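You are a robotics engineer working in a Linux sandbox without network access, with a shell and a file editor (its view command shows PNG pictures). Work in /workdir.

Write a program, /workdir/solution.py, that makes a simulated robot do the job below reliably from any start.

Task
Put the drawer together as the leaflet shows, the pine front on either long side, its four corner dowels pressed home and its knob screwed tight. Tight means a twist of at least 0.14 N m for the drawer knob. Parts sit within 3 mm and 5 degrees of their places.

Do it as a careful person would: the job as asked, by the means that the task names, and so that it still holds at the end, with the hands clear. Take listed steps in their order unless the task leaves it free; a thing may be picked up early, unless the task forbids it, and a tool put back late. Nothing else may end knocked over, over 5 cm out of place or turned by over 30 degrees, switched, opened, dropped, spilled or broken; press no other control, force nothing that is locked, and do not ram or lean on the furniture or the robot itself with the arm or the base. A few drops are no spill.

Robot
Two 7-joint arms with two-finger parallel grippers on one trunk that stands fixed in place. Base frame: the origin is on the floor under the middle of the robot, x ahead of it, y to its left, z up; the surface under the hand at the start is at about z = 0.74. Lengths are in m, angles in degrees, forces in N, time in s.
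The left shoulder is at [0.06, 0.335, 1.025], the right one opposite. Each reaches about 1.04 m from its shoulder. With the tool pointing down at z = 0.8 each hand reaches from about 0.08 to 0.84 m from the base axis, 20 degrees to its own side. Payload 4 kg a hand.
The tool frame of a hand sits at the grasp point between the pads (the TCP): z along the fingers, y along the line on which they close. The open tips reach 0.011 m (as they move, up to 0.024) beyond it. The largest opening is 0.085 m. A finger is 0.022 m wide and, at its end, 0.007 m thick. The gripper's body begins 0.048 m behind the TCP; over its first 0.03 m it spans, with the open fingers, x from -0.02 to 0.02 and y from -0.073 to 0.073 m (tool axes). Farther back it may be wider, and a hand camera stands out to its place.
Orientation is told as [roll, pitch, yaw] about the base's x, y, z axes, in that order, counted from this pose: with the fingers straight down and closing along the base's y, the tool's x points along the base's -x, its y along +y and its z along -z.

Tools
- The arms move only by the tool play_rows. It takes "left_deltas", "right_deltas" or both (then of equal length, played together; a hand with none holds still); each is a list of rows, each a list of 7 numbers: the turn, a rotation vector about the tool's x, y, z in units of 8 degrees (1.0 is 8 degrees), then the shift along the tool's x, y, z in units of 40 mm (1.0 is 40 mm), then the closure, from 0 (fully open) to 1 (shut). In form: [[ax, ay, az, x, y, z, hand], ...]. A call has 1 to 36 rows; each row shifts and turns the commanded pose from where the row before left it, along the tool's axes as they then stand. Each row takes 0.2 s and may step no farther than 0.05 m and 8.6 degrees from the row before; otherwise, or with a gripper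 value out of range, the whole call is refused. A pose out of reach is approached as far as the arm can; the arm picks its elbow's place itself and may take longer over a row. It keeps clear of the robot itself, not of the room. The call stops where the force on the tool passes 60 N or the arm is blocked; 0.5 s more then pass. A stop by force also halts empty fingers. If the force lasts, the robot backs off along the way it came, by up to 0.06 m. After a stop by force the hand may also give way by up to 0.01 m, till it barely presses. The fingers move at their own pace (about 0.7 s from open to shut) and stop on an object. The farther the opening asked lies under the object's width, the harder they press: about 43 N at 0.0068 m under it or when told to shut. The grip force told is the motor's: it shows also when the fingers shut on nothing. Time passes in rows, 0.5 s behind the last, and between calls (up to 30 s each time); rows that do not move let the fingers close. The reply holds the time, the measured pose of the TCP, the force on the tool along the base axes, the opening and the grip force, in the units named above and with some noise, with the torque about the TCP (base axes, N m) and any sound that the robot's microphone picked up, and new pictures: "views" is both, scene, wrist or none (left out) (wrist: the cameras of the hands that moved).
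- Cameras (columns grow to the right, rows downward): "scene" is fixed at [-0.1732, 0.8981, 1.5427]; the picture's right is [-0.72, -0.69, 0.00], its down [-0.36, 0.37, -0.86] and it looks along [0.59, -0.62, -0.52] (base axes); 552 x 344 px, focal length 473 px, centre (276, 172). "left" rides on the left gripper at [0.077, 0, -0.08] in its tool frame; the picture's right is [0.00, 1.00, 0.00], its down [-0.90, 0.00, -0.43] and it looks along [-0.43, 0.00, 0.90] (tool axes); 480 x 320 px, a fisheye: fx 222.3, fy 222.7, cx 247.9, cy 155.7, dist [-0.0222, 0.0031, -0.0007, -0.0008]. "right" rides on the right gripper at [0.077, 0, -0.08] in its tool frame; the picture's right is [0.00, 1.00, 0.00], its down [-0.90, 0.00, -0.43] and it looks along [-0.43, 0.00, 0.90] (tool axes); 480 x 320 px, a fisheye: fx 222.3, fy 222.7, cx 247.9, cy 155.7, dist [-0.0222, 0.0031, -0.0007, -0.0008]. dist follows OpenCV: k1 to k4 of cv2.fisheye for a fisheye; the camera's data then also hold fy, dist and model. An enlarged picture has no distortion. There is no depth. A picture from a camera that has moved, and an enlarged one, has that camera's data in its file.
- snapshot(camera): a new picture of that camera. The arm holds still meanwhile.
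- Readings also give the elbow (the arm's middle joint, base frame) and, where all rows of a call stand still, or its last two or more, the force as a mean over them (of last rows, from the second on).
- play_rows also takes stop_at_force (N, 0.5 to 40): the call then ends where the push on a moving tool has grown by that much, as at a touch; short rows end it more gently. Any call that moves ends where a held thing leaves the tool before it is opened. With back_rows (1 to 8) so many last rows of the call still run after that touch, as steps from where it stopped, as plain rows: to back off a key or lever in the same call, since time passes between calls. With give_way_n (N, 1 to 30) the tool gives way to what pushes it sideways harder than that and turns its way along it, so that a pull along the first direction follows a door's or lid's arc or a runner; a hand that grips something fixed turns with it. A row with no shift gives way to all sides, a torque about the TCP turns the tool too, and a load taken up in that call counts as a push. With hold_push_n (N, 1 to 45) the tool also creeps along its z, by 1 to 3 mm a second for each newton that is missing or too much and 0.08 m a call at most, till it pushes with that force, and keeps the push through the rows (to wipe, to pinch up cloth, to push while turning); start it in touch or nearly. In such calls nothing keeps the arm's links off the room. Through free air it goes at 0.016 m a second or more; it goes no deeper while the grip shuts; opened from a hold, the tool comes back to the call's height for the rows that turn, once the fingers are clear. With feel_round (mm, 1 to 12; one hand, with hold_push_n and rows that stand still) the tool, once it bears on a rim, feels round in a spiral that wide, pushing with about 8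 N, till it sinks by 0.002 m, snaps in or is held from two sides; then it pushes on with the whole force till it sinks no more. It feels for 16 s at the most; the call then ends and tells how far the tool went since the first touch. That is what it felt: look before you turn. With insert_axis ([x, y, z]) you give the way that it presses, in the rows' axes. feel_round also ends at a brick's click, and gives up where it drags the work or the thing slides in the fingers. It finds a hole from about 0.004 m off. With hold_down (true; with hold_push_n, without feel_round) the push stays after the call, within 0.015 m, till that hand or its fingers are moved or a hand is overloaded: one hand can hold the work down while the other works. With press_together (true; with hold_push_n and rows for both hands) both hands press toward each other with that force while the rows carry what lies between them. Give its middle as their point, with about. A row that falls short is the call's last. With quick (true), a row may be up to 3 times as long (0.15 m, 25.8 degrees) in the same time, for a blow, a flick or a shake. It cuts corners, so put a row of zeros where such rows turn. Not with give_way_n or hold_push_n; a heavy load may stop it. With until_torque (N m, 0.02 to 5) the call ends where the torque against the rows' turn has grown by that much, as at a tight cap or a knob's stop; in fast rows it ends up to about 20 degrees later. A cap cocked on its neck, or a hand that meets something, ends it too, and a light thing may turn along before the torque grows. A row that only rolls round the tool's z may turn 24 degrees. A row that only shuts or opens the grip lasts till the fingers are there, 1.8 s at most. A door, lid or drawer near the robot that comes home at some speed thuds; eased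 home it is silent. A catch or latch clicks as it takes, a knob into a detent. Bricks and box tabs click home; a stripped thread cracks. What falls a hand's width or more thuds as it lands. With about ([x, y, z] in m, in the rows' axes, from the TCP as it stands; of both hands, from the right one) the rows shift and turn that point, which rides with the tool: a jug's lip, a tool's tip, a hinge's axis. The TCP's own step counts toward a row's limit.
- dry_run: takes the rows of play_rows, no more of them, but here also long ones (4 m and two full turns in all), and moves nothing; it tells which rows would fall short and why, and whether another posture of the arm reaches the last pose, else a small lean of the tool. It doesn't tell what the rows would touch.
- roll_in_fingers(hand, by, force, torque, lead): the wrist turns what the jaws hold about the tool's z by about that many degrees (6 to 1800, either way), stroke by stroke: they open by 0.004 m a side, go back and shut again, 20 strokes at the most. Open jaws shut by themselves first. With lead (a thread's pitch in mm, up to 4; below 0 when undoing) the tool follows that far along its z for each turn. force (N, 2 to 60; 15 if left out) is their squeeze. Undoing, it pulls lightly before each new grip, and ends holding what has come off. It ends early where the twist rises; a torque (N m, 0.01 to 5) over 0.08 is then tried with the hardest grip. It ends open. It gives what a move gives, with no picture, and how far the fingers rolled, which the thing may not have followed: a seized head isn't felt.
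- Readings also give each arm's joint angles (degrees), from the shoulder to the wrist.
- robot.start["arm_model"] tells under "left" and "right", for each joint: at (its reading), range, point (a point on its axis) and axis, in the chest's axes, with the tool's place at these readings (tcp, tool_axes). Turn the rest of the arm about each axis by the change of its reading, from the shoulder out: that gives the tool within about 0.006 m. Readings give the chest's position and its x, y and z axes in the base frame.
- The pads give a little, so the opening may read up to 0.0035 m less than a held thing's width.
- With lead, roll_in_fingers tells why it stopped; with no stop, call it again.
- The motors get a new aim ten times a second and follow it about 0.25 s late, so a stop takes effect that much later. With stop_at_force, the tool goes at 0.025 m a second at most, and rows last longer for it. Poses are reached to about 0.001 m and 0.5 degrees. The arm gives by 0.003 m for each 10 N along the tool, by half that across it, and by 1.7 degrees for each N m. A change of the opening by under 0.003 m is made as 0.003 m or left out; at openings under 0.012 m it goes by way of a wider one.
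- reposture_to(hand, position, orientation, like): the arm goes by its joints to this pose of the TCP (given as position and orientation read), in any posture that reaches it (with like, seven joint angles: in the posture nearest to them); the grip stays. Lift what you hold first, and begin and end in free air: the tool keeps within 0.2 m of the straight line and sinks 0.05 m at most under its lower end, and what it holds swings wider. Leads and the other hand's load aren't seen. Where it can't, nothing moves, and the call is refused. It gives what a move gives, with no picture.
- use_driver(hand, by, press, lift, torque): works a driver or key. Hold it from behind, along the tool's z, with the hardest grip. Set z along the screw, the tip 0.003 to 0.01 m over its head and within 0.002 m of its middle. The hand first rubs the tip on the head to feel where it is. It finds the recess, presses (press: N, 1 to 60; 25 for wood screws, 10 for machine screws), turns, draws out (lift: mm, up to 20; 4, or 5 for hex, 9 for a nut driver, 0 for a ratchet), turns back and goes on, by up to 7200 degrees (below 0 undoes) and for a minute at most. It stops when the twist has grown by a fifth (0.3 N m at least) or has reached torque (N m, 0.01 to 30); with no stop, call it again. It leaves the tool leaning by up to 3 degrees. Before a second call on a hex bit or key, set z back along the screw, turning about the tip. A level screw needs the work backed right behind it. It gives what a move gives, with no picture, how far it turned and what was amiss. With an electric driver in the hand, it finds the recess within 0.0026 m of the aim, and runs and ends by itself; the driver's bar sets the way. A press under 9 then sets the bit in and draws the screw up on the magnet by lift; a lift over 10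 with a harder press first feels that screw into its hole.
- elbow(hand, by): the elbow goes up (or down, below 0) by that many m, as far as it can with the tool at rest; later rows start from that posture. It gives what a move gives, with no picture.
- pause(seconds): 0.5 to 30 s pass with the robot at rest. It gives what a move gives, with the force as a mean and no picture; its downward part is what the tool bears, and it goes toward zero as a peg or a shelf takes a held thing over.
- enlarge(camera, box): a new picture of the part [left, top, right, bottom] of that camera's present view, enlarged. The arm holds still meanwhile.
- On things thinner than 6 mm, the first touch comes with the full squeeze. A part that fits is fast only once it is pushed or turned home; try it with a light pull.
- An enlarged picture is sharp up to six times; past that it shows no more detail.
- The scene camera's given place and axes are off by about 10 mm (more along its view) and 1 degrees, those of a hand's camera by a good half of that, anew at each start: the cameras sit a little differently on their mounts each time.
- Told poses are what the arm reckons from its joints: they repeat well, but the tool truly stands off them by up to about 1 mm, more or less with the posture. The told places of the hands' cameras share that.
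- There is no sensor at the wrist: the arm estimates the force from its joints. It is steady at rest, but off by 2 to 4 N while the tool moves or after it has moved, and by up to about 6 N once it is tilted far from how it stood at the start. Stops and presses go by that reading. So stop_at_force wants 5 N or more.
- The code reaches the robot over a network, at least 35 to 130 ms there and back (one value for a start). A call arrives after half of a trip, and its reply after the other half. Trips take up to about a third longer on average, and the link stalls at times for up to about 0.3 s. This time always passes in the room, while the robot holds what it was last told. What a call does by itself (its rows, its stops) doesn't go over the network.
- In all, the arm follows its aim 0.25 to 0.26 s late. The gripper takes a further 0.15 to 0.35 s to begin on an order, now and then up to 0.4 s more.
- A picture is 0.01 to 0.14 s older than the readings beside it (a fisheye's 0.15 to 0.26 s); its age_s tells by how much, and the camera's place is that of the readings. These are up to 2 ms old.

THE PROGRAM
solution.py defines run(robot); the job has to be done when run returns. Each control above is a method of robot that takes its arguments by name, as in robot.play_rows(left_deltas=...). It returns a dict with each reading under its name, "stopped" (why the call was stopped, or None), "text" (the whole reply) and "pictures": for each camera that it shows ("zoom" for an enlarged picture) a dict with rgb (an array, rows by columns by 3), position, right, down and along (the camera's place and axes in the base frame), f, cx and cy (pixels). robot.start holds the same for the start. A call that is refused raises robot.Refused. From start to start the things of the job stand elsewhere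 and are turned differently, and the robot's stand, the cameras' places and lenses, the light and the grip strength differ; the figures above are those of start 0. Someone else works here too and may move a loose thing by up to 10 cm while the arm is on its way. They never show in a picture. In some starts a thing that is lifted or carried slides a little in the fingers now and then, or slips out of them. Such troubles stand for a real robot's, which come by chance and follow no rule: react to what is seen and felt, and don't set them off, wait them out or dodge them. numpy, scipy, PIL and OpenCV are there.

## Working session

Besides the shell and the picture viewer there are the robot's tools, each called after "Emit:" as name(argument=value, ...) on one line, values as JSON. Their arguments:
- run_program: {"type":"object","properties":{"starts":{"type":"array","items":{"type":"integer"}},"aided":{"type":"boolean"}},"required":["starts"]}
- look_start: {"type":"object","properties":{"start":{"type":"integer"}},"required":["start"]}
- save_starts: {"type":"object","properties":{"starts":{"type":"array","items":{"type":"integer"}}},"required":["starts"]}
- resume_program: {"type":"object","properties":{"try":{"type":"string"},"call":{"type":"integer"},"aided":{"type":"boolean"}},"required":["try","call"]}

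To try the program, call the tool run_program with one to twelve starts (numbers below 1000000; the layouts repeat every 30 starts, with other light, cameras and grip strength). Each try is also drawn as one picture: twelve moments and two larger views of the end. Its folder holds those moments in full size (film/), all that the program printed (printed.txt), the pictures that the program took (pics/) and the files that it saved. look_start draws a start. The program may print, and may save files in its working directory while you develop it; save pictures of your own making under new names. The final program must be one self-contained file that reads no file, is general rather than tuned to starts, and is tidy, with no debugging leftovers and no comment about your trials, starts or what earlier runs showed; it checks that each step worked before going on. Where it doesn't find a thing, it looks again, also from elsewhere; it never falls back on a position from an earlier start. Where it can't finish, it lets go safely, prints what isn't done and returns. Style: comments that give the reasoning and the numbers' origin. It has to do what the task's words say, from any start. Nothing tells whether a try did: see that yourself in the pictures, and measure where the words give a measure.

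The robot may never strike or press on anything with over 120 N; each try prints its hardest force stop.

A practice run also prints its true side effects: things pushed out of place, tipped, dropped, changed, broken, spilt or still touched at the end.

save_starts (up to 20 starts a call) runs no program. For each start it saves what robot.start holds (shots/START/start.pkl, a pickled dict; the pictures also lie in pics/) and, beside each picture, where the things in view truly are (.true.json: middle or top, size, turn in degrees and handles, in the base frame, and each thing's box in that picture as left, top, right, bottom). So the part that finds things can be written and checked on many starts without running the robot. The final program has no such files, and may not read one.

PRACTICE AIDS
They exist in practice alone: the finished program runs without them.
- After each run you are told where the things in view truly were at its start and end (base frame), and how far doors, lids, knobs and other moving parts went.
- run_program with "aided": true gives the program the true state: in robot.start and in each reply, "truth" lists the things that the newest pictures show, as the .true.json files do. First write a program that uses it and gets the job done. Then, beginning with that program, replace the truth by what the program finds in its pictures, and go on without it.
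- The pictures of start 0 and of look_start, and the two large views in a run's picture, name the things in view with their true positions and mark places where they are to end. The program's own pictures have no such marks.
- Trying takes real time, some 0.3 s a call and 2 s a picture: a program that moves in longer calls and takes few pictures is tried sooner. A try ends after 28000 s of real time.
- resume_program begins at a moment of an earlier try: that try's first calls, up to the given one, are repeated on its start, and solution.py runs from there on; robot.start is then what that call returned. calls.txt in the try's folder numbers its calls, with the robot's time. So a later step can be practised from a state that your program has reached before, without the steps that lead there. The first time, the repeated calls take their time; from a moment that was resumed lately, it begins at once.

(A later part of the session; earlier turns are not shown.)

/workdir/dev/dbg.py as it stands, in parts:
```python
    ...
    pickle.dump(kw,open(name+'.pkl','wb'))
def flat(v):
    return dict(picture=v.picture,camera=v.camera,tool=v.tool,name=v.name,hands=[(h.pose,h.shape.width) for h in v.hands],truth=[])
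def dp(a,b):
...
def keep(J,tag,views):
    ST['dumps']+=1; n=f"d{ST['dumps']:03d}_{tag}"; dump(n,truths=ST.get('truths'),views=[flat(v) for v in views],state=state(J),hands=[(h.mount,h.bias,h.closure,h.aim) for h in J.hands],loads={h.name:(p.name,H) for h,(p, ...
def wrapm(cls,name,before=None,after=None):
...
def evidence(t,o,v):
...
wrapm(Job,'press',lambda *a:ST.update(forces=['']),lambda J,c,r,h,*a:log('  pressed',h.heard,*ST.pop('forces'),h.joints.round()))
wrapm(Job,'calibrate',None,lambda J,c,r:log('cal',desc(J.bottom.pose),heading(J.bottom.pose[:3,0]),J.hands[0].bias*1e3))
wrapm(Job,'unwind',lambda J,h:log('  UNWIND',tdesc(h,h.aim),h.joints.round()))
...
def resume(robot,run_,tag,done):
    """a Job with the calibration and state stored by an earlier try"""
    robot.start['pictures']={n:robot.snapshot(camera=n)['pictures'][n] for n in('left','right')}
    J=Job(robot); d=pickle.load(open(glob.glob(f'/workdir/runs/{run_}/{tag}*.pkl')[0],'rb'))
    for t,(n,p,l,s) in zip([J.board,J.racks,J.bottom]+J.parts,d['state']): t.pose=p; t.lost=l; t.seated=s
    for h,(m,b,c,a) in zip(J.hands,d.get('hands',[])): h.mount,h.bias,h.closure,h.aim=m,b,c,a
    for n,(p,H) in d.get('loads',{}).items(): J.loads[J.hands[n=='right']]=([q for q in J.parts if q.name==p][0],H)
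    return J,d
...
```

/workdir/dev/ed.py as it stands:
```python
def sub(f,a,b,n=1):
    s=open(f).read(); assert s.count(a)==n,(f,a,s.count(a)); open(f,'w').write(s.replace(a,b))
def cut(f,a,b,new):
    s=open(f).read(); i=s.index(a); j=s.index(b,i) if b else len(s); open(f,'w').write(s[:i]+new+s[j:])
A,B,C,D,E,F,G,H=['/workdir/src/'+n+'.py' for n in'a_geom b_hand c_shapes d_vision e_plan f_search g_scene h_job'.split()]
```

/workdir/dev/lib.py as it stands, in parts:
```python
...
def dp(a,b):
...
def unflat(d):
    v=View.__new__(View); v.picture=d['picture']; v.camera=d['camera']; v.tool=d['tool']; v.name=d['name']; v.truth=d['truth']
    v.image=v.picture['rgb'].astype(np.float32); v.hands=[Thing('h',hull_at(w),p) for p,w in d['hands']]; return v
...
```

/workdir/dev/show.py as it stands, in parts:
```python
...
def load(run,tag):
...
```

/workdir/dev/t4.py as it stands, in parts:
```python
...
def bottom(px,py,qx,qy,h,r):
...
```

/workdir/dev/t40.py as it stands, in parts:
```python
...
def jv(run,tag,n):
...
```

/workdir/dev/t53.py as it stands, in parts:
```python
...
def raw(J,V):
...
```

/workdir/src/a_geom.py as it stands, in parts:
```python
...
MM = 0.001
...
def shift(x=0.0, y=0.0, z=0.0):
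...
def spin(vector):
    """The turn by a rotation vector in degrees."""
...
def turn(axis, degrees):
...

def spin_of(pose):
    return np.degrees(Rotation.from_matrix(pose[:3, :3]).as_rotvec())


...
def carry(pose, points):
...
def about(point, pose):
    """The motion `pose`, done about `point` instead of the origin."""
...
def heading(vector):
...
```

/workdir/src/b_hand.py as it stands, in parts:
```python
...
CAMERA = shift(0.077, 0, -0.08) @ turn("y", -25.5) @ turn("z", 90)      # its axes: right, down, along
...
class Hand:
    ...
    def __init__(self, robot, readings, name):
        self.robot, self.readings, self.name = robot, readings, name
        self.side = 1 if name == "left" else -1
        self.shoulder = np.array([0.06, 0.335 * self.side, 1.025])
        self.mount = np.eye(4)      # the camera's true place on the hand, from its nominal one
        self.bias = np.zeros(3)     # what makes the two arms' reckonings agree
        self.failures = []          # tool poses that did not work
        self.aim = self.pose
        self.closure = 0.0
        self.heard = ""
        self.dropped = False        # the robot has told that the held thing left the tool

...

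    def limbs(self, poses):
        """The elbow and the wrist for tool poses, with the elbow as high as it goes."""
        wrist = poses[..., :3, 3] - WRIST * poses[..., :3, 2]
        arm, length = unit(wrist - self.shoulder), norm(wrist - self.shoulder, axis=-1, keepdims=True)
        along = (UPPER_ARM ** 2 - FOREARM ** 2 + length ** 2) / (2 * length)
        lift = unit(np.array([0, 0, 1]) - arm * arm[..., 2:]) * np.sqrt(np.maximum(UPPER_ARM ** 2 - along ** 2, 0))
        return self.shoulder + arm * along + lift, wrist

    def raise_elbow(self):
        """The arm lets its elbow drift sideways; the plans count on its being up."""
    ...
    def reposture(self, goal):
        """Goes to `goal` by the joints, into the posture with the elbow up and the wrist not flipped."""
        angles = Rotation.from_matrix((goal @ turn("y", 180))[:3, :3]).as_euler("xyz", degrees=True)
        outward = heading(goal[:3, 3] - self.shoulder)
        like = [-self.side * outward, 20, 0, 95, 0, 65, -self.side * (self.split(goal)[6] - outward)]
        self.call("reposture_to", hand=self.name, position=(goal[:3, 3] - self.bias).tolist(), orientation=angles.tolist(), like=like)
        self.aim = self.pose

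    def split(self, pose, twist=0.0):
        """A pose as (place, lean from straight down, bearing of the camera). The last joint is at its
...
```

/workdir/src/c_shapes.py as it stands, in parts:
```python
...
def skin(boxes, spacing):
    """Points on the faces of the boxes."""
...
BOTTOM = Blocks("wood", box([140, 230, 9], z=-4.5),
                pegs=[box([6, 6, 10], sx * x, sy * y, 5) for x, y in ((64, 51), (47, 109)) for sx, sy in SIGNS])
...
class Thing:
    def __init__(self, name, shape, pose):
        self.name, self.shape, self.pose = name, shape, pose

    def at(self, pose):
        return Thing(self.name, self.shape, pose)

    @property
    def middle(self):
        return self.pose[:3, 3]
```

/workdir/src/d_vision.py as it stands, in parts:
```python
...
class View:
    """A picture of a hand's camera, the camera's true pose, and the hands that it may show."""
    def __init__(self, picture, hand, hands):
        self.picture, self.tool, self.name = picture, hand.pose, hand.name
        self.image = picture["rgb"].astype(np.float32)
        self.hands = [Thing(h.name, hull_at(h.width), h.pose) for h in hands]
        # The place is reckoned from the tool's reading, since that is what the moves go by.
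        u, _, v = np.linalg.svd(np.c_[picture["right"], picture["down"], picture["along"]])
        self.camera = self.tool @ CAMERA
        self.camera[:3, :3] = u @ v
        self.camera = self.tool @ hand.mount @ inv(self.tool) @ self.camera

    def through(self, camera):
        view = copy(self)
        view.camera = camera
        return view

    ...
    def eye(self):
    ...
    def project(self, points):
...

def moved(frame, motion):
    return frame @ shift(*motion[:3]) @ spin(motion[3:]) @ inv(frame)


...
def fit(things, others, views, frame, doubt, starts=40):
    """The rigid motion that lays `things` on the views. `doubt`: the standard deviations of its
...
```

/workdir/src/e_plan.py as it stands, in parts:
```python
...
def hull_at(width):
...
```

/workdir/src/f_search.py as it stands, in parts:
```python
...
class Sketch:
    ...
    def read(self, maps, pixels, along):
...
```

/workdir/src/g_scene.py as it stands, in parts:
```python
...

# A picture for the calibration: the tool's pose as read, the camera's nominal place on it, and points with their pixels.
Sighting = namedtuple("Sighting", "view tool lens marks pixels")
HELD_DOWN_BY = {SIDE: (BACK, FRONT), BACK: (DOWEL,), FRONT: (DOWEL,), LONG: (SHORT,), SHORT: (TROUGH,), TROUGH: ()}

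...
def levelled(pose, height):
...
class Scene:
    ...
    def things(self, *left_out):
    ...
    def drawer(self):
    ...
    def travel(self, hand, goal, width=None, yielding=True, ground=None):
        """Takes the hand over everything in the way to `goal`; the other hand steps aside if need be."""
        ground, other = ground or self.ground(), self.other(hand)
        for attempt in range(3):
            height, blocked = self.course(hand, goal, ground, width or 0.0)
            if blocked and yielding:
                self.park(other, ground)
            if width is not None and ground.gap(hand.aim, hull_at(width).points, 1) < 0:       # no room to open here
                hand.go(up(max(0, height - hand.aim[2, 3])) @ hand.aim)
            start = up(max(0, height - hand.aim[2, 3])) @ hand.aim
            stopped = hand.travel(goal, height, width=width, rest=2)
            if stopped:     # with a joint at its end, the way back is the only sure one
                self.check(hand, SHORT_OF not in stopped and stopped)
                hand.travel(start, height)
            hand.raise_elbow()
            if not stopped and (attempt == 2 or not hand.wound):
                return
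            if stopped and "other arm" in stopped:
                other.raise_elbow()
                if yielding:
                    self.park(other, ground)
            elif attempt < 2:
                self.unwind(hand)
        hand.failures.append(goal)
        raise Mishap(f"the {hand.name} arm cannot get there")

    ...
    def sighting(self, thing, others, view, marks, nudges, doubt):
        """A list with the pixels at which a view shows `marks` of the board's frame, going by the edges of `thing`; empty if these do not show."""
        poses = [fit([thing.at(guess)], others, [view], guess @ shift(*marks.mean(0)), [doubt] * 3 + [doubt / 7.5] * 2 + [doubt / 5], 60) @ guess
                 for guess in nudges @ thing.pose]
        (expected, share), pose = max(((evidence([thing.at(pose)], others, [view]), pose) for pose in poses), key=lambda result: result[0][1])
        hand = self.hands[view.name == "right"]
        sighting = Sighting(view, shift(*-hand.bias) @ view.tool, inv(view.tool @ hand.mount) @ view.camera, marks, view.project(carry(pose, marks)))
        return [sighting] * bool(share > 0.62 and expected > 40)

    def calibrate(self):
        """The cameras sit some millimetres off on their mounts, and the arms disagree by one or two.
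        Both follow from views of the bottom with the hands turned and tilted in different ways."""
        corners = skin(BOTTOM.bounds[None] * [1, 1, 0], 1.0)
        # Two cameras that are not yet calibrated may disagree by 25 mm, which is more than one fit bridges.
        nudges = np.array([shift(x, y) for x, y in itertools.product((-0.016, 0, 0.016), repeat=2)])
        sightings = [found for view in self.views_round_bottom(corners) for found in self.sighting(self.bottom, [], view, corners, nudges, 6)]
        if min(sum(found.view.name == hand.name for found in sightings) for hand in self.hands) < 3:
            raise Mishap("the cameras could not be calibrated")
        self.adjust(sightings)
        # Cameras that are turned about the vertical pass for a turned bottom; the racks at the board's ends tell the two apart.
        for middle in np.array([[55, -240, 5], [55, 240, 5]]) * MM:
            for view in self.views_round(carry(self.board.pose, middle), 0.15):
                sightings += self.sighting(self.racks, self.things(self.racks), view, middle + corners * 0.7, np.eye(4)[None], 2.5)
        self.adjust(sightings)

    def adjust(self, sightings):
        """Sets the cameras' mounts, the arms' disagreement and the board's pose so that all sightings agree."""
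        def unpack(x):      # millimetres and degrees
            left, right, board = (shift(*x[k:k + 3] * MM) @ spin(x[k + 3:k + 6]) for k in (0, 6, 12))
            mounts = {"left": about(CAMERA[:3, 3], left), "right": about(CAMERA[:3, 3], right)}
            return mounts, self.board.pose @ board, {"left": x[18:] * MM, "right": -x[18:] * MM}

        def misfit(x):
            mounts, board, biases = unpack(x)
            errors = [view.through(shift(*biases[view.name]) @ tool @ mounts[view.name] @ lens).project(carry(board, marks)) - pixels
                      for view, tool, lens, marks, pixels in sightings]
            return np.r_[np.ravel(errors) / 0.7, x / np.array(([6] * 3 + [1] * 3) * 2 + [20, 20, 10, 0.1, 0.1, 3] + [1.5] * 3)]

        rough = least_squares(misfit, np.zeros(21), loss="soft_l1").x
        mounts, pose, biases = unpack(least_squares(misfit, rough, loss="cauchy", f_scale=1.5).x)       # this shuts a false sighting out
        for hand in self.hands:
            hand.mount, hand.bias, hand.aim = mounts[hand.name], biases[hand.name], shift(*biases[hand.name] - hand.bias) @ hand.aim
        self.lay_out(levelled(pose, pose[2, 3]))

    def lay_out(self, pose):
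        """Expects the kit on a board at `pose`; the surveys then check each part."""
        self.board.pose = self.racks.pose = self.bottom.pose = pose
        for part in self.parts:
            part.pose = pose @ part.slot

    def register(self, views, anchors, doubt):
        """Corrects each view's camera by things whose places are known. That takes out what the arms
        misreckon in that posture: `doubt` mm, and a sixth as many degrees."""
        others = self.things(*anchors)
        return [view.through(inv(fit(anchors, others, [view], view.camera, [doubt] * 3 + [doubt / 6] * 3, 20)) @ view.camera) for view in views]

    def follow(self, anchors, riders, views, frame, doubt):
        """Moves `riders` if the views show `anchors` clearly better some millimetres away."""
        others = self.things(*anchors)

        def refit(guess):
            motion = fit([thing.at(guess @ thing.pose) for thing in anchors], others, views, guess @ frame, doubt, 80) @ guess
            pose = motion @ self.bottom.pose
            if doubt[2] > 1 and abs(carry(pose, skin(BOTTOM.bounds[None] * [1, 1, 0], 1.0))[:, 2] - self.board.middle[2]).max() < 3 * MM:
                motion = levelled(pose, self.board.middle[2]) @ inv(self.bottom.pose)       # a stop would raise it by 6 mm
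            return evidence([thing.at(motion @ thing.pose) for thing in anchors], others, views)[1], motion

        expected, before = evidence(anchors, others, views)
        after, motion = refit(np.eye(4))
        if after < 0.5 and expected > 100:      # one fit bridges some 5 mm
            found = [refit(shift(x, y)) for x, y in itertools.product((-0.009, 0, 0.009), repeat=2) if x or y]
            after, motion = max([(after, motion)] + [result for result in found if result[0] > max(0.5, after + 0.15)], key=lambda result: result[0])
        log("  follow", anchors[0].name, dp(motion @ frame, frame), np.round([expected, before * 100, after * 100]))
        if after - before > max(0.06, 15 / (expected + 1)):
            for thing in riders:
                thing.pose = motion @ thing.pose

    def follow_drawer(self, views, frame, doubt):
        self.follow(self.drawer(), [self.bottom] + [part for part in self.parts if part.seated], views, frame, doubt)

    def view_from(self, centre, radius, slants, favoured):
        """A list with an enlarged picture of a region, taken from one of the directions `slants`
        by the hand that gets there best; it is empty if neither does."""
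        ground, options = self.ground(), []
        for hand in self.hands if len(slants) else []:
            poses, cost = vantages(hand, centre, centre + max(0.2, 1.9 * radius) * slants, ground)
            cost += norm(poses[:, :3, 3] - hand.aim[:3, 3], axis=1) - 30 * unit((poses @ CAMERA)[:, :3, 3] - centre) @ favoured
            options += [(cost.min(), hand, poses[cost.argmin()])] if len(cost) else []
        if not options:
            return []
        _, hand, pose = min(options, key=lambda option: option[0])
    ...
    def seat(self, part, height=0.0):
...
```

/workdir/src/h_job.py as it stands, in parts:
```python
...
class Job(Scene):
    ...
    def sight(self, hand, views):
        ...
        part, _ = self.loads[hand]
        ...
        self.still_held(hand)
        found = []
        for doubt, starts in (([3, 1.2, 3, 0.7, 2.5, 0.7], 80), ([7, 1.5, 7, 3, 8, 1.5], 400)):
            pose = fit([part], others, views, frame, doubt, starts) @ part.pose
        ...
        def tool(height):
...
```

```bash
cd /workdir && cat > dev/t55.py <<'EOF'
exec(open('/workdir/dev/lib.py').read())
def axes_of(model,q,chest):
    T=np.eye(4); P=[];A=[]
    for at,p,a,x in zip(model['at'],model['point'],model['axis'],q):
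        P.append(carry(T,p)); A.append(T[:3,:3]@a); T=T@about(p,spin(np.array(a)*(x-at)))
    C=np.eye(4); C[:3,:3]=np.array(chest['chest axes']).T; C[:3,3]=chest['chest position']
    return carry(C,P),np.array(A)@C[:3,:3].T,carry(C@T,model['tcp'])
def prep(st):
    d=pickle.load(open(f'/tmp/cal{st}.pkl','rb'))
    for o in d['S']:
        v=View.__new__(View); v.picture=o['picture']; o['view']=v; o['P'],o['A'],tcp=axes_of(d['model'][o['name']],o['joints'],o['chest']); o['fk']=tcp-o['raw'][:3,3]
    return d
def fitmodel(d,use,sj,sb=1.5,sm=(6,1),ret=False):
    def cam(o,x):
        k=o['name']=='right'; m=about(CAMERA[:3,3],shift(*x[6*k:6*k+3]*MM)@spin(x[6*k+3:6*k+6])); dq=x[21+7*k:28+7*k]
        w=dq@o['A']; t=np.radians(dq)@np.cross(o['A'],o['raw'][:3,3]-o['P'])+x[18:21]*MM*(1-2*k)
        return shift(*t)@about(o['raw'][:3,3],spin(w))@o['raw']@m@o['lens']
    def board(x): return d['B']@shift(*x[12:15]*MM)@spin(x[15:18])
    def res(o,x): return o['view'].through(cam(o,x)).project(carry(board(x),o['marks']))-o['pixels']
    sig=np.array(([sm[0]]*3+[sm[1]]*3)*2+[20,20,10,.1,.1,3]+[sb]*3+[sj]*14)
    f=lambda x:np.r_[np.ravel([res(o,x) for o in d['S'] if o['phase'] in use])/.7,x/sig]
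    x=least_squares(f,np.zeros(35),loss='soft_l1').x
    mm=lambda o:norm(res(o,x).mean(0))/o['picture']['f']*norm(cam(o,x)[:3,3]-carry(board(x),o['marks'].mean(0)))*1e3
    E={p+n[0]:np.array([mm(o) for o in d['S'] if o['phase']==p and o['name']==n]) for p in('cal','rack','test') for n in('left','right')}
    print(f'  sj {sj} use {len(use)}',' '.join(f'{k} {np.sqrt((e**2).mean()):.1f}/{e.max():.1f}' for k,e in E.items()),'B err',((board(x)[:3,3]-[*d['true'],.764])*1e3).round(1),round(heading(board(x)[:3,0]),2))
    if sj>.01 and len(use)>2: print('     dq',x[21:28].round(2),x[28:].round(2),'bias',x[18:21].round(1))
    return x
if 't55' in sys.argv[0]:
  for st in (96,103,45,55):
    d=prep(st); print(st,'fk',np.abs([o['fk'] for o in d['S']]).max(0)*1e3)
    for use,sj in ((('cal','rack'),1e-4),(('cal','rack'),.15),(('cal','rack','test'),1e-4),(('cal','rack','test'),.15)): fitmodel(d,use,sj)
EOF
python3 dev/t55.py
```

```text
96 fk [1.34 1.06 0.7 ]
  sj 0.0001 use 2 call 0.7/1.2 calr 2.1/4.5 rackl 0.3/0.3 rackr 0.9/1.2 testl 1.1/1.9 testr 3.6/5.2 B err [-0.2 -0.1  0.4] -0.05
  sj 0.15 use 2 call 0.3/0.5 calr 0.3/0.7 rackl 0.2/0.3 rackr 0.1/0.2 testl 0.8/1.5 testr 1.1/2.1 B err [ 0.4 -0.4  0.2] 0.02
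  sj 0.0001 use 3 call 0.7/1.3 calr 2.2/4.2 rackl 0.2/0.3 rackr 1.2/1.9 testl 0.8/1.4 testr 2.5/4.0 B err [-0.2 -0.5 -0.3] -0.02
  sj 0.15 use 3 call 0.3/0.7 calr 0.4/1.0 rackl 0.2/0.2 rackr 0.2/0.2 testl 0.5/0.9 testr 0.3/0.5 B err [ 0.4 -0.3  0.2] 0.01
     dq [-0.02  0.02 -0.09 -0.07  0.08  0.02  0.  ] [-0.01 -0.   -0.18 -0.03  0.35 -0.07  0.  ] bias [ 0.2 -0.  -0.2]
103 fk [0.78 1.13 0.69]
  sj 0.0001 use 2 call 0.2/0.3 calr 0.2/0.3 rackl 0.3/0.5 rackr 0.9/1.5 testl 1.3/2.4 testr 0.5/0.6 B err [0.1 0.2 0.3] 0.01
  sj 0.15 use 2 call 0.1/0.1 calr 0.2/0.3 rackl 0.2/0.3 rackr 0.8/1.4 testl 1.0/1.7 testr 0.5/0.7 B err [ 0.4  0.1 -0. ] 0.01
  sj 0.0001 use 3 call 0.2/0.3 calr 0.2/0.3 rackl 0.4/0.6 rackr 0.9/1.5 testl 0.8/1.6 testr 0.4/0.7 B err [-0.1  0.2  0.6] 0.02
  sj 0.15 use 3 call 0.2/0.3 calr 0.2/0.3 rackl 0.3/0.3 rackr 0.8/1.4 testl 0.5/0.7 testr 0.4/0.7 B err [ 0.6  0.  -0. ] 0.01
     dq [-0.02 -0.05  0.02 -0.03 -0.04 -0.03  0.01] [ 0.    0.07  0.05 -0.04 -0.    0.   -0.  ] bias [ 0.5 -0.2 -0.1]
45 fk [0.65 0.86 0.62]
  sj 0.0001 use 2 call 0.4/0.7 calr 0.3/0.6 rackl 0.4/0.6 rackr 1.1/1.5 testl 1.3/2.2 testr 1.0/2.3 B err [ 0.6  0.4 -0.2] 0.07
  sj 0.15 use 2 call 0.1/0.1 calr 0.3/0.6 rackl 0.1/0.1 rackr 1.0/1.5 testl 1.0/1.5 testr 1.2/1.9 B err [ 0.1  0.7 -0.1] 0.07
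  sj 0.0001 use 3 call 0.4/0.7 calr 0.3/0.5 rackl 0.4/0.7 rackr 1.2/1.6 testl 1.0/1.6 testr 0.9/2.1 B err [ 0.5  0.5 -0.4] 0.06
  sj 0.15 use 3 call 0.2/0.3 calr 0.3/0.5 rackl 0.1/0.2 rackr 1.2/1.6 testl 0.7/1.3 testr 0.8/1.8 B err [-0.   0.9 -0.5] 0.08
     dq [ 0.02  0.07 -0.01  0.02  0.07  0.07  0.01] [ 0.03  0.02  0.02 -0.   -0.01 -0.03 -0.  ] bias [ 0.   0.  -0.3]
55 fk [0.78 1.12 0.92]
  sj 0.0001 use 2 call 0.3/0.5 calr 0.3/0.5 rackl 0.3/0.4 rackr 0.4/0.6 testl 1.1/1.5 testr 0.6/0.7 B err [ 0.1 -0.3  0.3] 0.01
  sj 0.15 use 2 call 0.2/0.2 calr 0.2/0.3 rackl 0.2/0.2 rackr 0.3/0.5 testl 1.1/1.7 testr 0.5/0.6 B err [ 0.1 -0.5 -0.2] -0.0
  sj 0.0001 use 3 call 0.3/0.5 calr 0.3/0.5 rackl 0.3/0.4 rackr 0.4/0.6 testl 0.7/1.0 testr 0.4/0.6 B err [ 0.2 -0.3  0.3] -0.01
  sj 0.15 use 3 call 0.2/0.3 calr 0.3/0.4 rackl 0.2/0.3 rackr 0.3/0.5 testl 0.7/1.1 testr 0.3/0.5 B err [ 0.2 -0.3  0.1] -0.0
     dq [-0.03 -0.02 -0.03  0.1   0.   -0.07  0.01] [-0.01  0.05  0.02 -0.05  0.03  0.02  0.  ] bias [ 0.3  0.  -0.3]
```

```bash
cd /workdir && cat > dev/t56.py <<'EOF'
exec(open('/workdir/dev/t55.py').read().split("if 't55'")[0])
for st in (96,103,45,55):
    d=prep(st); print(st)
    for sj,sb in ((.05,1e-3),(.1,1e-3),(.2,1e-3),(.1,.7)): print(sb,end=''); fitmodel(d,('cal','rack'),sj,sb)
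    if st==103:
        for o in d['S']:
            if o['phase']!='cal': print(o['name'][0],o['phase'],o['joints'].round(),np.round(o['ev'],2),o['off'].round(1))
EOF
python3 dev/t56.py | cut -c1-150
```

```text
96
0.001  sj 0.05 use 2 call 0.3/0.7 calr 0.4/0.9 rackl 0.2/0.2 rackr 0.2/0.2 testl 0.9/1.4 testr 1.0/1.9 B err [ 0.3 -0.4  0.2] 0.01
0.001  sj 0.1 use 2 call 0.3/0.6 calr 0.3/0.8 rackl 0.2/0.2 rackr 0.2/0.2 testl 0.8/1.4 testr 1.0/2.0 B err [ 0.3 -0.4  0.3] 0.02
0.001  sj 0.2 use 2 call 0.3/0.6 calr 0.3/0.7 rackl 0.2/0.3 rackr 0.1/0.2 testl 0.8/1.3 testr 1.0/2.0 B err [ 0.3 -0.3  0.3] 0.03
0.7  sj 0.1 use 2 call 0.3/0.6 calr 0.3/0.7 rackl 0.2/0.3 rackr 0.1/0.2 testl 0.8/1.5 testr 1.1/2.1 B err [ 0.4 -0.4  0.2] 0.01
103
0.001  sj 0.05 use 2 call 0.1/0.1 calr 0.2/0.3 rackl 0.2/0.3 rackr 0.9/1.5 testl 0.8/1.6 testr 0.6/0.9 B err [0.1 0.3 0.1] 0.03
0.001  sj 0.1 use 2 call 0.1/0.1 calr 0.2/0.3 rackl 0.2/0.3 rackr 0.9/1.5 testl 0.8/1.5 testr 0.6/0.9 B err [0.1 0.5 0. ] 0.05
0.001  sj 0.2 use 2 call 0.1/0.1 calr 0.2/0.3 rackl 0.2/0.3 rackr 0.8/1.4 testl 0.8/1.5 testr 0.5/0.8 B err [ 0.1  0.7 -0. ] 0.06
0.7  sj 0.1 use 2 call 0.1/0.1 calr 0.2/0.3 rackl 0.2/0.3 rackr 0.9/1.4 testl 0.9/1.7 testr 0.5/0.7 B err [0.3 0.2 0. ] 0.02
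r rack [ 20.  20.  -3. 114.   8.  16. -10.] [126.98   0.58] [ 0.1  1.6  0.4  0.1  0.1 -0.1]
r rack [-30.  44. -43.  83.   5.  46.  57.] [135.65   0.65] [-0.  -0.4  0.5 -0.  -0.2 -0.1]
r rack [ -7.  46. -30.  61.  11.  67.  44.] [142.15   0.68] [ 0.2  0.3 -0.1 -0.2 -0.1  0. ]
l rack [  5.  50. -10.  74. -48.  49. 100.] [123.25   0.75] [-0.1 -0.1  0.   0.1 -0.1  0.1]
l rack [ 46.  23.  52. 120. -26.  18.   1.] [240.46   0.74] [-0.5 -0.3 -0.2  0.2 -0.2  0. ]
l rack [ 18.  38.  29.  72. -18.  75.  50.] [228.59   0.68] [-0.1 -0.   0.6 -0.2 -0.1  0. ]
l rack [ 16.  44.  39.  62. -26.  82.  18.] [247.79   0.72] [ 0.2 -0.1 -0.2  0.1  0.1 -0.1]
l rack [ 17.  43.  49.  71. -31.  79. -10.] [269.59   0.77] [ 0.1 -0.1  0.   0.2 -0.1  0. ]
l test [-18.  31.  -1. 113. -58.  21.  90.] [98.38  0.89] [-0.5 -0.8  0.4 -0.1 -0.1 -0. ]
l test [-54.  49. -23. 116. -63.  48. 153.] [105.87   0.8 ] [-0.2 -0.4  0.5 -0.2 -0.1 -0. ]
l test [ 28.  22.   2. 112.  -1.  46.  74.] [67.78  0.77] [-0.4  0.2  0.6 -0.  -0.  -0. ]
l test [ 39.  27.  -0. 123. -27.   1.  28.] [73.43  0.88] [ 0.4  0.1 -0.1  0.3  0.2  0.1]
l test [ 83.  45.  44.  98. -34.  24.  -6.] [80.55  0.85] [-0.1  0.7 -0.1  0.2 -0.1  0.1]
l test [ 61.  57.  47.  60. -33.  63. -22.] [88.03  0.97] [-0.2  0.5  0.4  0.1 -0.1 -0.1]
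l test [  3.  55.  21.  55. -34.  70.  80.] [106.84   0.79] [-0.5 -1.3 -0.4  0.2  0.1 -0.2]
r test [ 58.  38.  -9.  98.  47.  23. -64.] [114.37   0.76] [-1.   0.1  0.7  0.1 -0.2 -0. ]
r test [ 37.  30. -18. 119.  54.   5. -44.] [95.35  0.74] [-0.9  0.2  0.5  0.1 -0.2  0. ]
r test [ 11.  43.   1. 131.  53. -56.  -6.] [106.17   0.76] [-0.5  0.1  0.3  0.1 -0.2 -0. ]
r test [ 17.  45.  -1. 119.  50. -48. -13.] [84.32  0.95] [-0.3 -0.1  0.3  0.1 -0.2 -0. ]
r test [  4.  59.   0.  77. 104. -60. -52.] [83.36  0.94] [ 0.1  0.4  0.3  0.1 -0.1 -0. ]
45
0.001  sj 0.05 use 2 call 0.2/0.2 calr 0.3/0.5 rackl 0.1/0.2 rackr 1.1/1.4 testl 0.9/1.4 testr 1.0/1.7 B err [ 0.3  0.7 -0.1] 0.08
0.001  sj 0.1 use 2 call 0.1/0.2 calr 0.3/0.5 rackl 0.1/0.1 rackr 1.0/1.5 testl 0.9/1.5 testr 1.1/1.6 B err [ 0.2  0.7 -0.2] 0.08
0.001  sj 0.2 use 2 call 0.1/0.2 calr 0.3/0.6 rackl 0.1/0.2 rackr 1.0/1.5 testl 0.9/1.5 testr 1.3/2.0 B err [ 0.1  0.9 -0.2] 0.09
0.7  sj 0.1 use 2 call 0.1/0.2 calr 0.3/0.5 rackl 0.1/0.1 rackr 1.0/1.5 testl 0.9/1.5 testr 1.1/1.6 B err [ 0.1  0.7 -0.2] 0.07
55
0.001  sj 0.05 use 2 call 0.2/0.3 calr 0.3/0.4 rackl 0.2/0.3 rackr 0.3/0.5 testl 1.0/1.5 testr 0.5/0.8 B err [ 0.1 -0.2  0.1] 0.02
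0.001  sj 0.1 use 2 call 0.2/0.3 calr 0.2/0.4 rackl 0.2/0.3 rackr 0.3/0.5 testl 1.0/1.6 testr 0.5/0.7 B err [ 0.  -0.  -0.1] 0.05
0.001  sj 0.2 use 2 call 0.2/0.2 calr 0.2/0.3 rackl 0.2/0.2 rackr 0.3/0.5 testl 1.1/1.7 testr 0.5/0.6 B err [-0.   0.1 -0.3] 0.06
0.7  sj 0.1 use 2 call 0.2/0.3 calr 0.2/0.3 rackl 0.2/0.2 rackr 0.3/0.5 testl 1.0/1.7 testr 0.5/0.6 B err [ 0.1 -0.4 -0.1] 0.01
```

```bash
cd /workdir && cat > /tmp/e5.py <<'EOF'
exec(open('/workdir/dev/ed.py').read())
sub(B,'''        self.bias = np.zeros(3)     # what makes the two arms' reckonings agree
''','''        self.zeros = np.zeros(7)    # what the joints' readings are off by
        self.error = np.eye(4)      # the motion from the tool's told pose to its true one that follows from this
''')
cut(B,'''    @property
    def pose(self):''','''    @property
    def width''','''    @property
    def told(self):
        angles = Rotation.from_euler("xyz", self.readings[self.name + "_orientation"], degrees=True)
        return shift(*self.readings[self.name + "_position"]) @ spin(np.degrees(angles.as_rotvec())) @ turn("y", 180)

    @property
    def pose(self):
        return self.error @ self.told

''')
sub(B,'''    def limbs(self, poses):''','''    @property
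    def levers(self):
        """For each joint, the shift (m) and turn (degrees) of the base frame by which one degree of it moves the tool."""
        model, link, rows = self.robot.start["arm_model"][self.name], shift(*self.readings["chest position"]), []
        for point, axis, angle in zip(model["point"], model["axis"], self.joints - model["at"]):
            turned = link[:3, :3] @ axis
            rows.append([*np.radians(np.cross(carry(link, point), turned)), *turned])
            link = link @ about(point, spin(np.multiply(axis, angle)))
        return np.array(rows)

    def reckon(self):
        """Works out the tool's error for the present posture; it holds for the small moves that follow."""
        error = motion(self.zeros @ self.levers)
        self.aim, self.error = error @ inv(self.error) @ self.aim, error

    def limbs(self, poses):''')
sub(B,"position=(goal[:3, 3] - self.bias).tolist()","position=goal[:3, 3].tolist()")
sub(A,'''def spin_of(pose):''','''def motion(vector):
    """A pose from a shift and a rotation vector, six numbers in all."""
    return shift(*vector[:3]) @ spin(vector[3:])


def spin_of(pose):''')
sub(D,'''def moved(frame, motion):
    return frame @ shift(*motion[:3]) @ spin(motion[3:]) @ inv(frame)''','''def moved(frame, vector):
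    return frame @ motion(vector) @ inv(frame)''')
cut(D,'        self.picture, self.tool, self.name =','    def through(','''        self.picture, self.name, self.told, self.levers = picture, hand.name, hand.told, hand.levers
        self.image = picture["rgb"].astype(np.float32)
        self.hands = [Thing(h.name, hull_at(h.width), h.pose) for h in hands]
        # The place is reckoned from the tool's reading, since that is what the moves go by.
        u, _, v = np.linalg.svd(np.c_[picture["right"], picture["down"], picture["along"]])
        self.lens = CAMERA.copy()       # the camera's nominal pose on the hand; an enlarged picture has axes of its own
        self.lens[:3, :3] = self.told[:3, :3].T @ u @ v
        self.camera = hand.pose @ hand.mount @ self.lens

''')
cut(G,"# A picture for the calibration","HELD_DOWN_BY",'''Sighting = namedtuple("Sighting", "view marks pixels")      # points of the board's frame, and where a picture shows them
''')
sub(G,'''        hand = self.hands[view.name == "right"]
        sighting = Sighting(view, shift(*-hand.bias) @ view.tool, inv(view.tool @ hand.mount) @ view.camera, marks, view.project(carry(pose, marks)))
        return [sighting] * bool(share > 0.62 and expected > 40)
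''','''        return [Sighting(view, marks, view.project(carry(pose, marks)))] * bool(share > 0.62 and expected > 40)
''')
sub(G,'''        """The cameras sit some millimetres off on their mounts, and the arms disagree by one or two.
        Both follow''','''        """The cameras sit some millimetres off on their mounts, and the joints' zeros some tenths of a degree.
        Both follow''')
cut(G,'    def adjust(self, sightings):','    def lay_out(','''    def adjust(self, sightings):
        """Sets the cameras' mounts, the joints' zeros and the board's pose so that all sightings agree."""
        def unpack(x):      # millimetres and degrees
            left, right, board = (motion(x[k:k + 6] * [MM, MM, MM, 1, 1, 1]) for k in (0, 6, 12))
            mounts = {"left": about(CAMERA[:3, 3], left), "right": about(CAMERA[:3, 3], right)}
            return mounts, self.board.pose @ board, {"left": x[18:25], "right": x[25:]}

        def misfit(x):
            mounts, board, zeros = unpack(x)
            errors = [view.through(motion(zeros[view.name] @ view.levers) @ view.told @ mounts[view.name] @ view.lens).project(carry(board, marks)) - pixels
                      for view, marks, pixels in sightings]
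            return np.r_[np.ravel(errors) / 0.7, x / doubt]

        doubt = np.array(([6] * 3 + [1] * 3) * 2 + [20, 20, 10, 0.1, 0.1, 3] + [0.1] * 14)
        rough = least_squares(misfit, 0 * doubt, loss="soft_l1", x_scale=doubt).x
        mounts, pose, zeros = unpack(least_squares(misfit, rough, loss="cauchy", f_scale=2, x_scale=doubt).x)       # this shuts a false sighting out
        for hand in self.hands:
            hand.mount, hand.zeros = mounts[hand.name], zeros[hand.name]
            hand.reckon()
        self.lay_out(levelled(pose, pose[2, 3]))

''')
cut(G,'    def register(self','    def follow_drawer(','''    def register(self, views, anchors, doubt):
        """Corrects each view's camera by things whose places are known. That takes out what the arms misreckon in
        that posture: `doubt` mm and a sixth as many degrees, or a shift of three times that if it fits clearly better."""
        others = self.things(*anchors)

        def corrected(view):
            near, far = (view.through(inv(fit(anchors, others, [view], view.camera, [reach] * 3 + [doubt / 6] * 3, starts)) @ view.camera)
                         for reach, starts in ((doubt, 20), (3 * doubt, 200)))
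            (expected, plain), (_, bold) = (evidence(anchors, others, [guess]) for guess in (near, far))
            return far if bold - plain > max(0.06, 4 / (expected + 1)) else near

        return [corrected(view) for view in views]

    def follow(self, anchors, riders, views, frame, doubt):
        """Moves `riders` if the views show `anchors` clearly better some millimetres away."""
        others = self.things(*anchors)

        def shown(move, some=views):
            return evidence([thing.at(move @ thing.pose) for thing in anchors], others, some)

        def refit(guess):
            move = fit([thing.at(guess @ thing.pose) for thing in anchors], others, views, guess @ frame, doubt, 80) @ guess
            pose = move @ self.bottom.pose
            if doubt[2] > 1 and abs(carry(pose, skin(BOTTOM.bounds[None] * [1, 1, 0], 1.0))[:, 2] - self.board.middle[2]).max() < 3 * MM:
                move = levelled(pose, self.board.middle[2]) @ inv(self.bottom.pose)       # a stop would raise it by 6 mm
            return shown(move)[1], move

        expected, before = shown(np.eye(4))
        after, move = refit(np.eye(4))
        if after < 0.5 and expected > 100:      # one fit bridges some 5 mm
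            found = [refit(shift(x, y)) for x, y in itertools.product((-0.009, 0, 0.009), repeat=2) if x or y]
            after, move = max([(after, move)] + [result for result in found if result[0] > max(0.5, after + 0.15)], key=lambda result: result[0])
        # If a view loses by the move, it is the cameras that disagree.
        agreed = all(np.prod(shown(move, [view])) > 0.8 * np.prod(shown(np.eye(4), [view])) - 2 for view in views)
        log("  follow", anchors[0].name, dp(move @ frame, frame), np.round([expected, before * 100, after * 100]), "" if agreed else "VETO")
        if agreed and after - before > max(0.06, 15 / (expected + 1)):
            for thing in riders:
                thing.pose = move @ thing.pose

''')
sub(G,'''            hand.raise_elbow()
            if not stopped and''','''            hand.raise_elbow()
            hand.reckon()
            if not stopped and''')
sub(H,"([7, 1.5, 7, 3, 8, 1.5], 400)","([7, 2, 7, 3, 8, 1.5], 400)")
DBG='/workdir/dev/dbg.py'
sub(DBG,"tool=v.tool,","tool=v.tool,raw_camera=v.raw_camera,")
sub(DBG,"def flat(v):","""_vi=View.__init__
def _init(self,picture,hand,hands):
    _vi(self,picture,hand,hands); self.tool=hand.pose; self.raw_camera=self.camera
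View.__init__=_init
def flat(v):""")
sub(DBG,"(h.mount,h.bias,h.closure,h.aim)","(h.mount,(h.zeros,h.error),h.closure,h.aim)")
sub(DBG,"J.hands[0].bias*1e3))","*[(h.zeros*100).round() for h in J.hands]))")
sub(DBG,"h.mount,h.bias,h.closure,h.aim=m,b,c,a","h.mount,(h.zeros,h.error),h.closure,h.aim=m,(b if len(b)==2 else (np.zeros(7),shift(*b))),c,a")
sub('/workdir/dev/lib.py',"v.truth=d['truth']","v.truth=d['truth']; v.raw_camera=d.get('raw_camera')")
EOF
python3 /tmp/e5.py; grep -n "motion\b" src/*.py | cut -c1-140 | head -20; cat > dev/t57.py <<'EOF'
exec(open('/workdir/dev/t53.py').read().split("if 't53'")[0])
np.set_printoptions(precision=1); LG=[]
def log(*a): LG.append(a)
run=sys.argv[1]; B0=shift(.615,.010,.7645)
for f in sorted(glob.glob(f'/workdir/runs/{run}/d*_sight.pkl'))[int(sys.argv[2]):int(sys.argv[3]):int(sys.argv[4])]:
    tag=f.split('/')[-1][:4]; J,V,d=jv(run,tag,6); D=J.drawer(); O=J.things(*D); old=[evidence(D,O,[v])[1] for v in V]
    p=[q for q in J.parts if q.name==list(d['loads'].values())[0][0]][0]
    V=raw(J,V); J.bottom.pose=B0
    for q in J.parts:
        if q.seated: q.pose=J.seat(q)
    t=time.time(); J.follow_drawer(V,shift(*J.seat(p)[:3,3]),[3,3,.01,.01,.01,.4]); R=J.register(V,D,1.0)
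    S=J.seat(p); print(tag,p.name[:9],'old',np.round(old,2).tolist(),'new',[round(float(evidence(D,O,[v])[1]),2) for v in R],dp(J.bottom.pose,B0)[[0,1,5]],LG[-1][-1],*[dp(a.camera@inv(b.camera)@S,S)[:3] for a,b in zip(R,V)],round(time.time()-t,1))
EOF
python3 dev/t57.py 044_start96 0 125 4
```

```text
src/a_geom.py:35:def motion(vector):
src/a_geom.py:53:    """The motion `pose`, done about `point` instead of the origin."""
src/b_hand.py:21:        self.error = np.eye(4)      # the motion from the tool's told pose to its true one that follows from this
src/b_hand.py:82:        error = motion(self.zeros @ self.levers)
src/d_vision.py:137:    return frame @ motion(vector) @ inv(frame)
src/d_vision.py:148:    """The motion (in standard deviations, expected at `prior`) that lays the edges on the steps.
src/d_vision.py:165:    """The rigid motion that lays `things` on the views. `doubt`: the standard deviations of its
src/g_scene.py:227:            left, right, board = (motion(x[k:k + 6] * [MM, MM, MM, 1, 1, 1]) for k in (0, 6, 12))
src/g_scene.py:233:            errors = [view.through(motion(zeros[view.name] @ view.levers) @ view.told @ mounts[view.name] @ view.lens).pr
d002 right sid old [0.02, 0.94] new [0.96, 0.94] [0. 0. 0.] VETO [0.3 0.1 0.1] [-2.4  0.1 -0.5] 0.2Traceback (most recent call last):
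  File "/workdir/dev/t57.py", line 6, in <module>
    tag=f.split('/')[-1][:4]; J,V,d=jv(run,tag,6); D=J.drawer(); O=J.things(*D); old=[evidence(D,O,[v])[1] for v in V]
                                    ~~^^^^^^^^^^^
  File "<string>", line 5, in jv
  File "<string>", line 4, in job
TypeError: 'list' object is not callable
```

```bash
cd /workdir && sed -i 's/; R=J.register/; RV=J.register/; s/for v in R\]/for v in RV]/; s/zip(R,V)/zip(RV,V)/' dev/t57.py && python3 dev/t57.py 044_start96 0 125 4
```

```text
d002 right sid old [0.02, 0.94] new [0.96, 0.94] [0. 0. 0.] VETO [0.3 0.1 0.1] [-2.4  0.1 -0.5] 0.2
d008 back old [0.87, 0.87] new [0.87, 0.87] [0. 0. 0.]  [ 0.1 -0.1 -0.1] [-0.7  0.7  0. ] 0.4
d013 front old [0.84, 0.76] new [0.84, 0.77] [ 0.4 -0.7 -0. ]  [ 0.1 -0.2 -0. ] [-2.4  0.9 -0.9] 0.6
d018 dowel 1 old [0.61, 0.63] new [0.73, 0.63] [ 2.9 -0.6 -0.2]  [ 2.8 -0.1  1.1] [ 0.9 -0.1 -1. ] 1.2
d022 dowel 1 old [0.6, 0.63] new [0.64, 0.65] [0. 0. 0.] VETO [ 0.9 -0.6 -0.4] [-0.6 -1.1 -1.5] 1.1
d026 dowel 1 old [0.64, 0.64] new [0.64, 0.65] [0. 0. 0.] VETO [ 0.6 -0.5 -0.3] [-0.9 -1.1 -1.4] 1.0
d030 dowel 1 old [0.71, 0.64] new [0.72, 0.65] [0.  0.7 0.1]  [-0.1  0.3 -0.6] [-1.3 -0.5 -1.5] 0.9
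d034 dowel 1 old [0.43, 0.52] new [0.66, 0.52] [0. 0. 0.] VETO [-0.1  0.2 -0.1] [-0.9 -0.5 -0.8] 1.0
d043 dowel 1 old [0.61, 0.82] new [0.6, 0.82] [0.7 0.6 0.1]  [ 1.1  0.2 -0.5] [-0.  -0.1 -0. ] 0.3
d050 dowel 3 old [0.67, 0.79] new [0.67, 0.79] [ 0.9 -0.9 -0.2]  [ 1.7 -1.9  0.1] [ 0.  -0.2  0.2] 0.2
d056 long divi old [0.76, 0.86] new [0.76, 0.86] [0. 0. 0.]  [ 0.6 -0.7 -0.2] [-1.1  0.1 -0.1] 0.7
d062 short div old [0.81, 0.34] new [0.81, 0.74] [0. 0. 0.]  [ 0.  -0.   0.2] [-3.6  2.6  0.2] 1.0
d066 short div old [0.81, 0.32] new [0.81, 0.73] [0. 0. 0.]  [ 0.3 -0.2 -0.3] [-3.3  2.6  0.4] 2.8
d070 short div old [0.81, 0.31] new [0.81, 0.73] [0. 0. 0.]  [ 0.1  0.  -0.3] [-3.3  2.7  0.3] 3.0
d077 short div old [0.76, 0.38] new [0.76, 0.82] [-0.9 -0.1 -0. ]  [-0.1  0.1  0.1] [-3.9  3.2 -0.7] 1.0
d081 short div old [0.83, 0.38] new [0.83, 0.8] [-0.7 -0.7  0.2]  [-0.  -0.  -0.2] [-3.7  3.2 -1.1] 1.0
d085 short div old [0.76, 0.42] new [0.76, 0.78] [0. 0. 0.]  [ 0.7  0.  -0.5] [-2.9  4.  -1.5] 3.0
d089 short div old [0.74, 0.39] new [0.74, 0.77] [0. 0. 0.]  [ 0.6  0.2 -0.2] [-3.   4.2 -1.6] 3.0
d095 short div old [0.85, 0.75] new [0.85, 0.74] [0. 0. 0.] VETO [ 1.6 -0.1  0.3] [ 0.1 -0.1 -0.1] 0.9
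d100 short div old [0.72, 0.32] new [0.72, 0.78] [-0.8  0.9  0.1]  [ 0.1 -0.1  0. ] [-3.4  3.3  0.2] 2.6
d107 short div old [0.75, 0.55] new [0.75, 0.78] [-0.4  0.7  0.2]  [-0.1 -0.   0.1] [-3.3  3.5  1.6] 0.8
d111 short div old [0.74, 0.48] new [0.74, 0.73] [-0.3  1.3 -0. ]  [-0.1 -0.  -0. ] [-3.7  4.4  1.1] 0.9
d115 short div old [0.79, 0.57] new [0.79, 0.8] [0.5 0.8 0.1]  [-0.  -0.1 -0.3] [-3.2  3.7  1.4] 0.8
d119 short div old [0.78, 0.53] new [0.78, 0.77] [0.4 1.4 0. ]  [-0.   0.1  0.4] [-2.6  3.9  1.4] 0.8
d123 short div old [0.8, 0.5] new [0.8, 0.74] [-0.1  0.7  0. ]  [ 0.  -0.1 -0.5] [-3.3  4.2  0.9] 0.7
d129 short div old [0.72, 0.33] new [0.71, 0.71] [-0.2  0.7  0.1]  [-0.1 -0.   0.1] [-3.4  3.6  1.5] 2.4
d133 short div old [0.7, 0.35] new [0.69, 0.76] [-1.4  0.9 -0.1]  [0.  0.  0.2] [-3.6  3.2  1.6] 2.3
d137 short div old [0.71, 0.55] new [0.71, 0.79] [-1.   1.1  0. ]  [0.1 0.  0.4] [-3.5  3.5  1.3] 2.3
d141 short div old [0.73, 0.54] new [0.73, 0.78] [-0.1  1.4  0. ]  [0.1 0.1 0.5] [-3.4  3.8  1.2] 2.3
d146 short div old [0.81, 0.8] new [0.81, 0.79] [ 0.1  0.7 -0.1]  [ 0.1 -0.5 -0.4] [-0.2  0.4  0.8] 1.1
d151 trough old [0.77, 0.84] new [0.78, 0.84] [0. 0. 0.]  [ 1.  -1.1 -0.4] [-0.1 -0.4 -0. ] 1.2
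d156 knob old [0.62, 0.27] new [0.77, 0.68] [ 0.4  1.5 -0.1]  [-0.2  0.1 -0.2] [-4.3  2.1  0.7] 1.5
```

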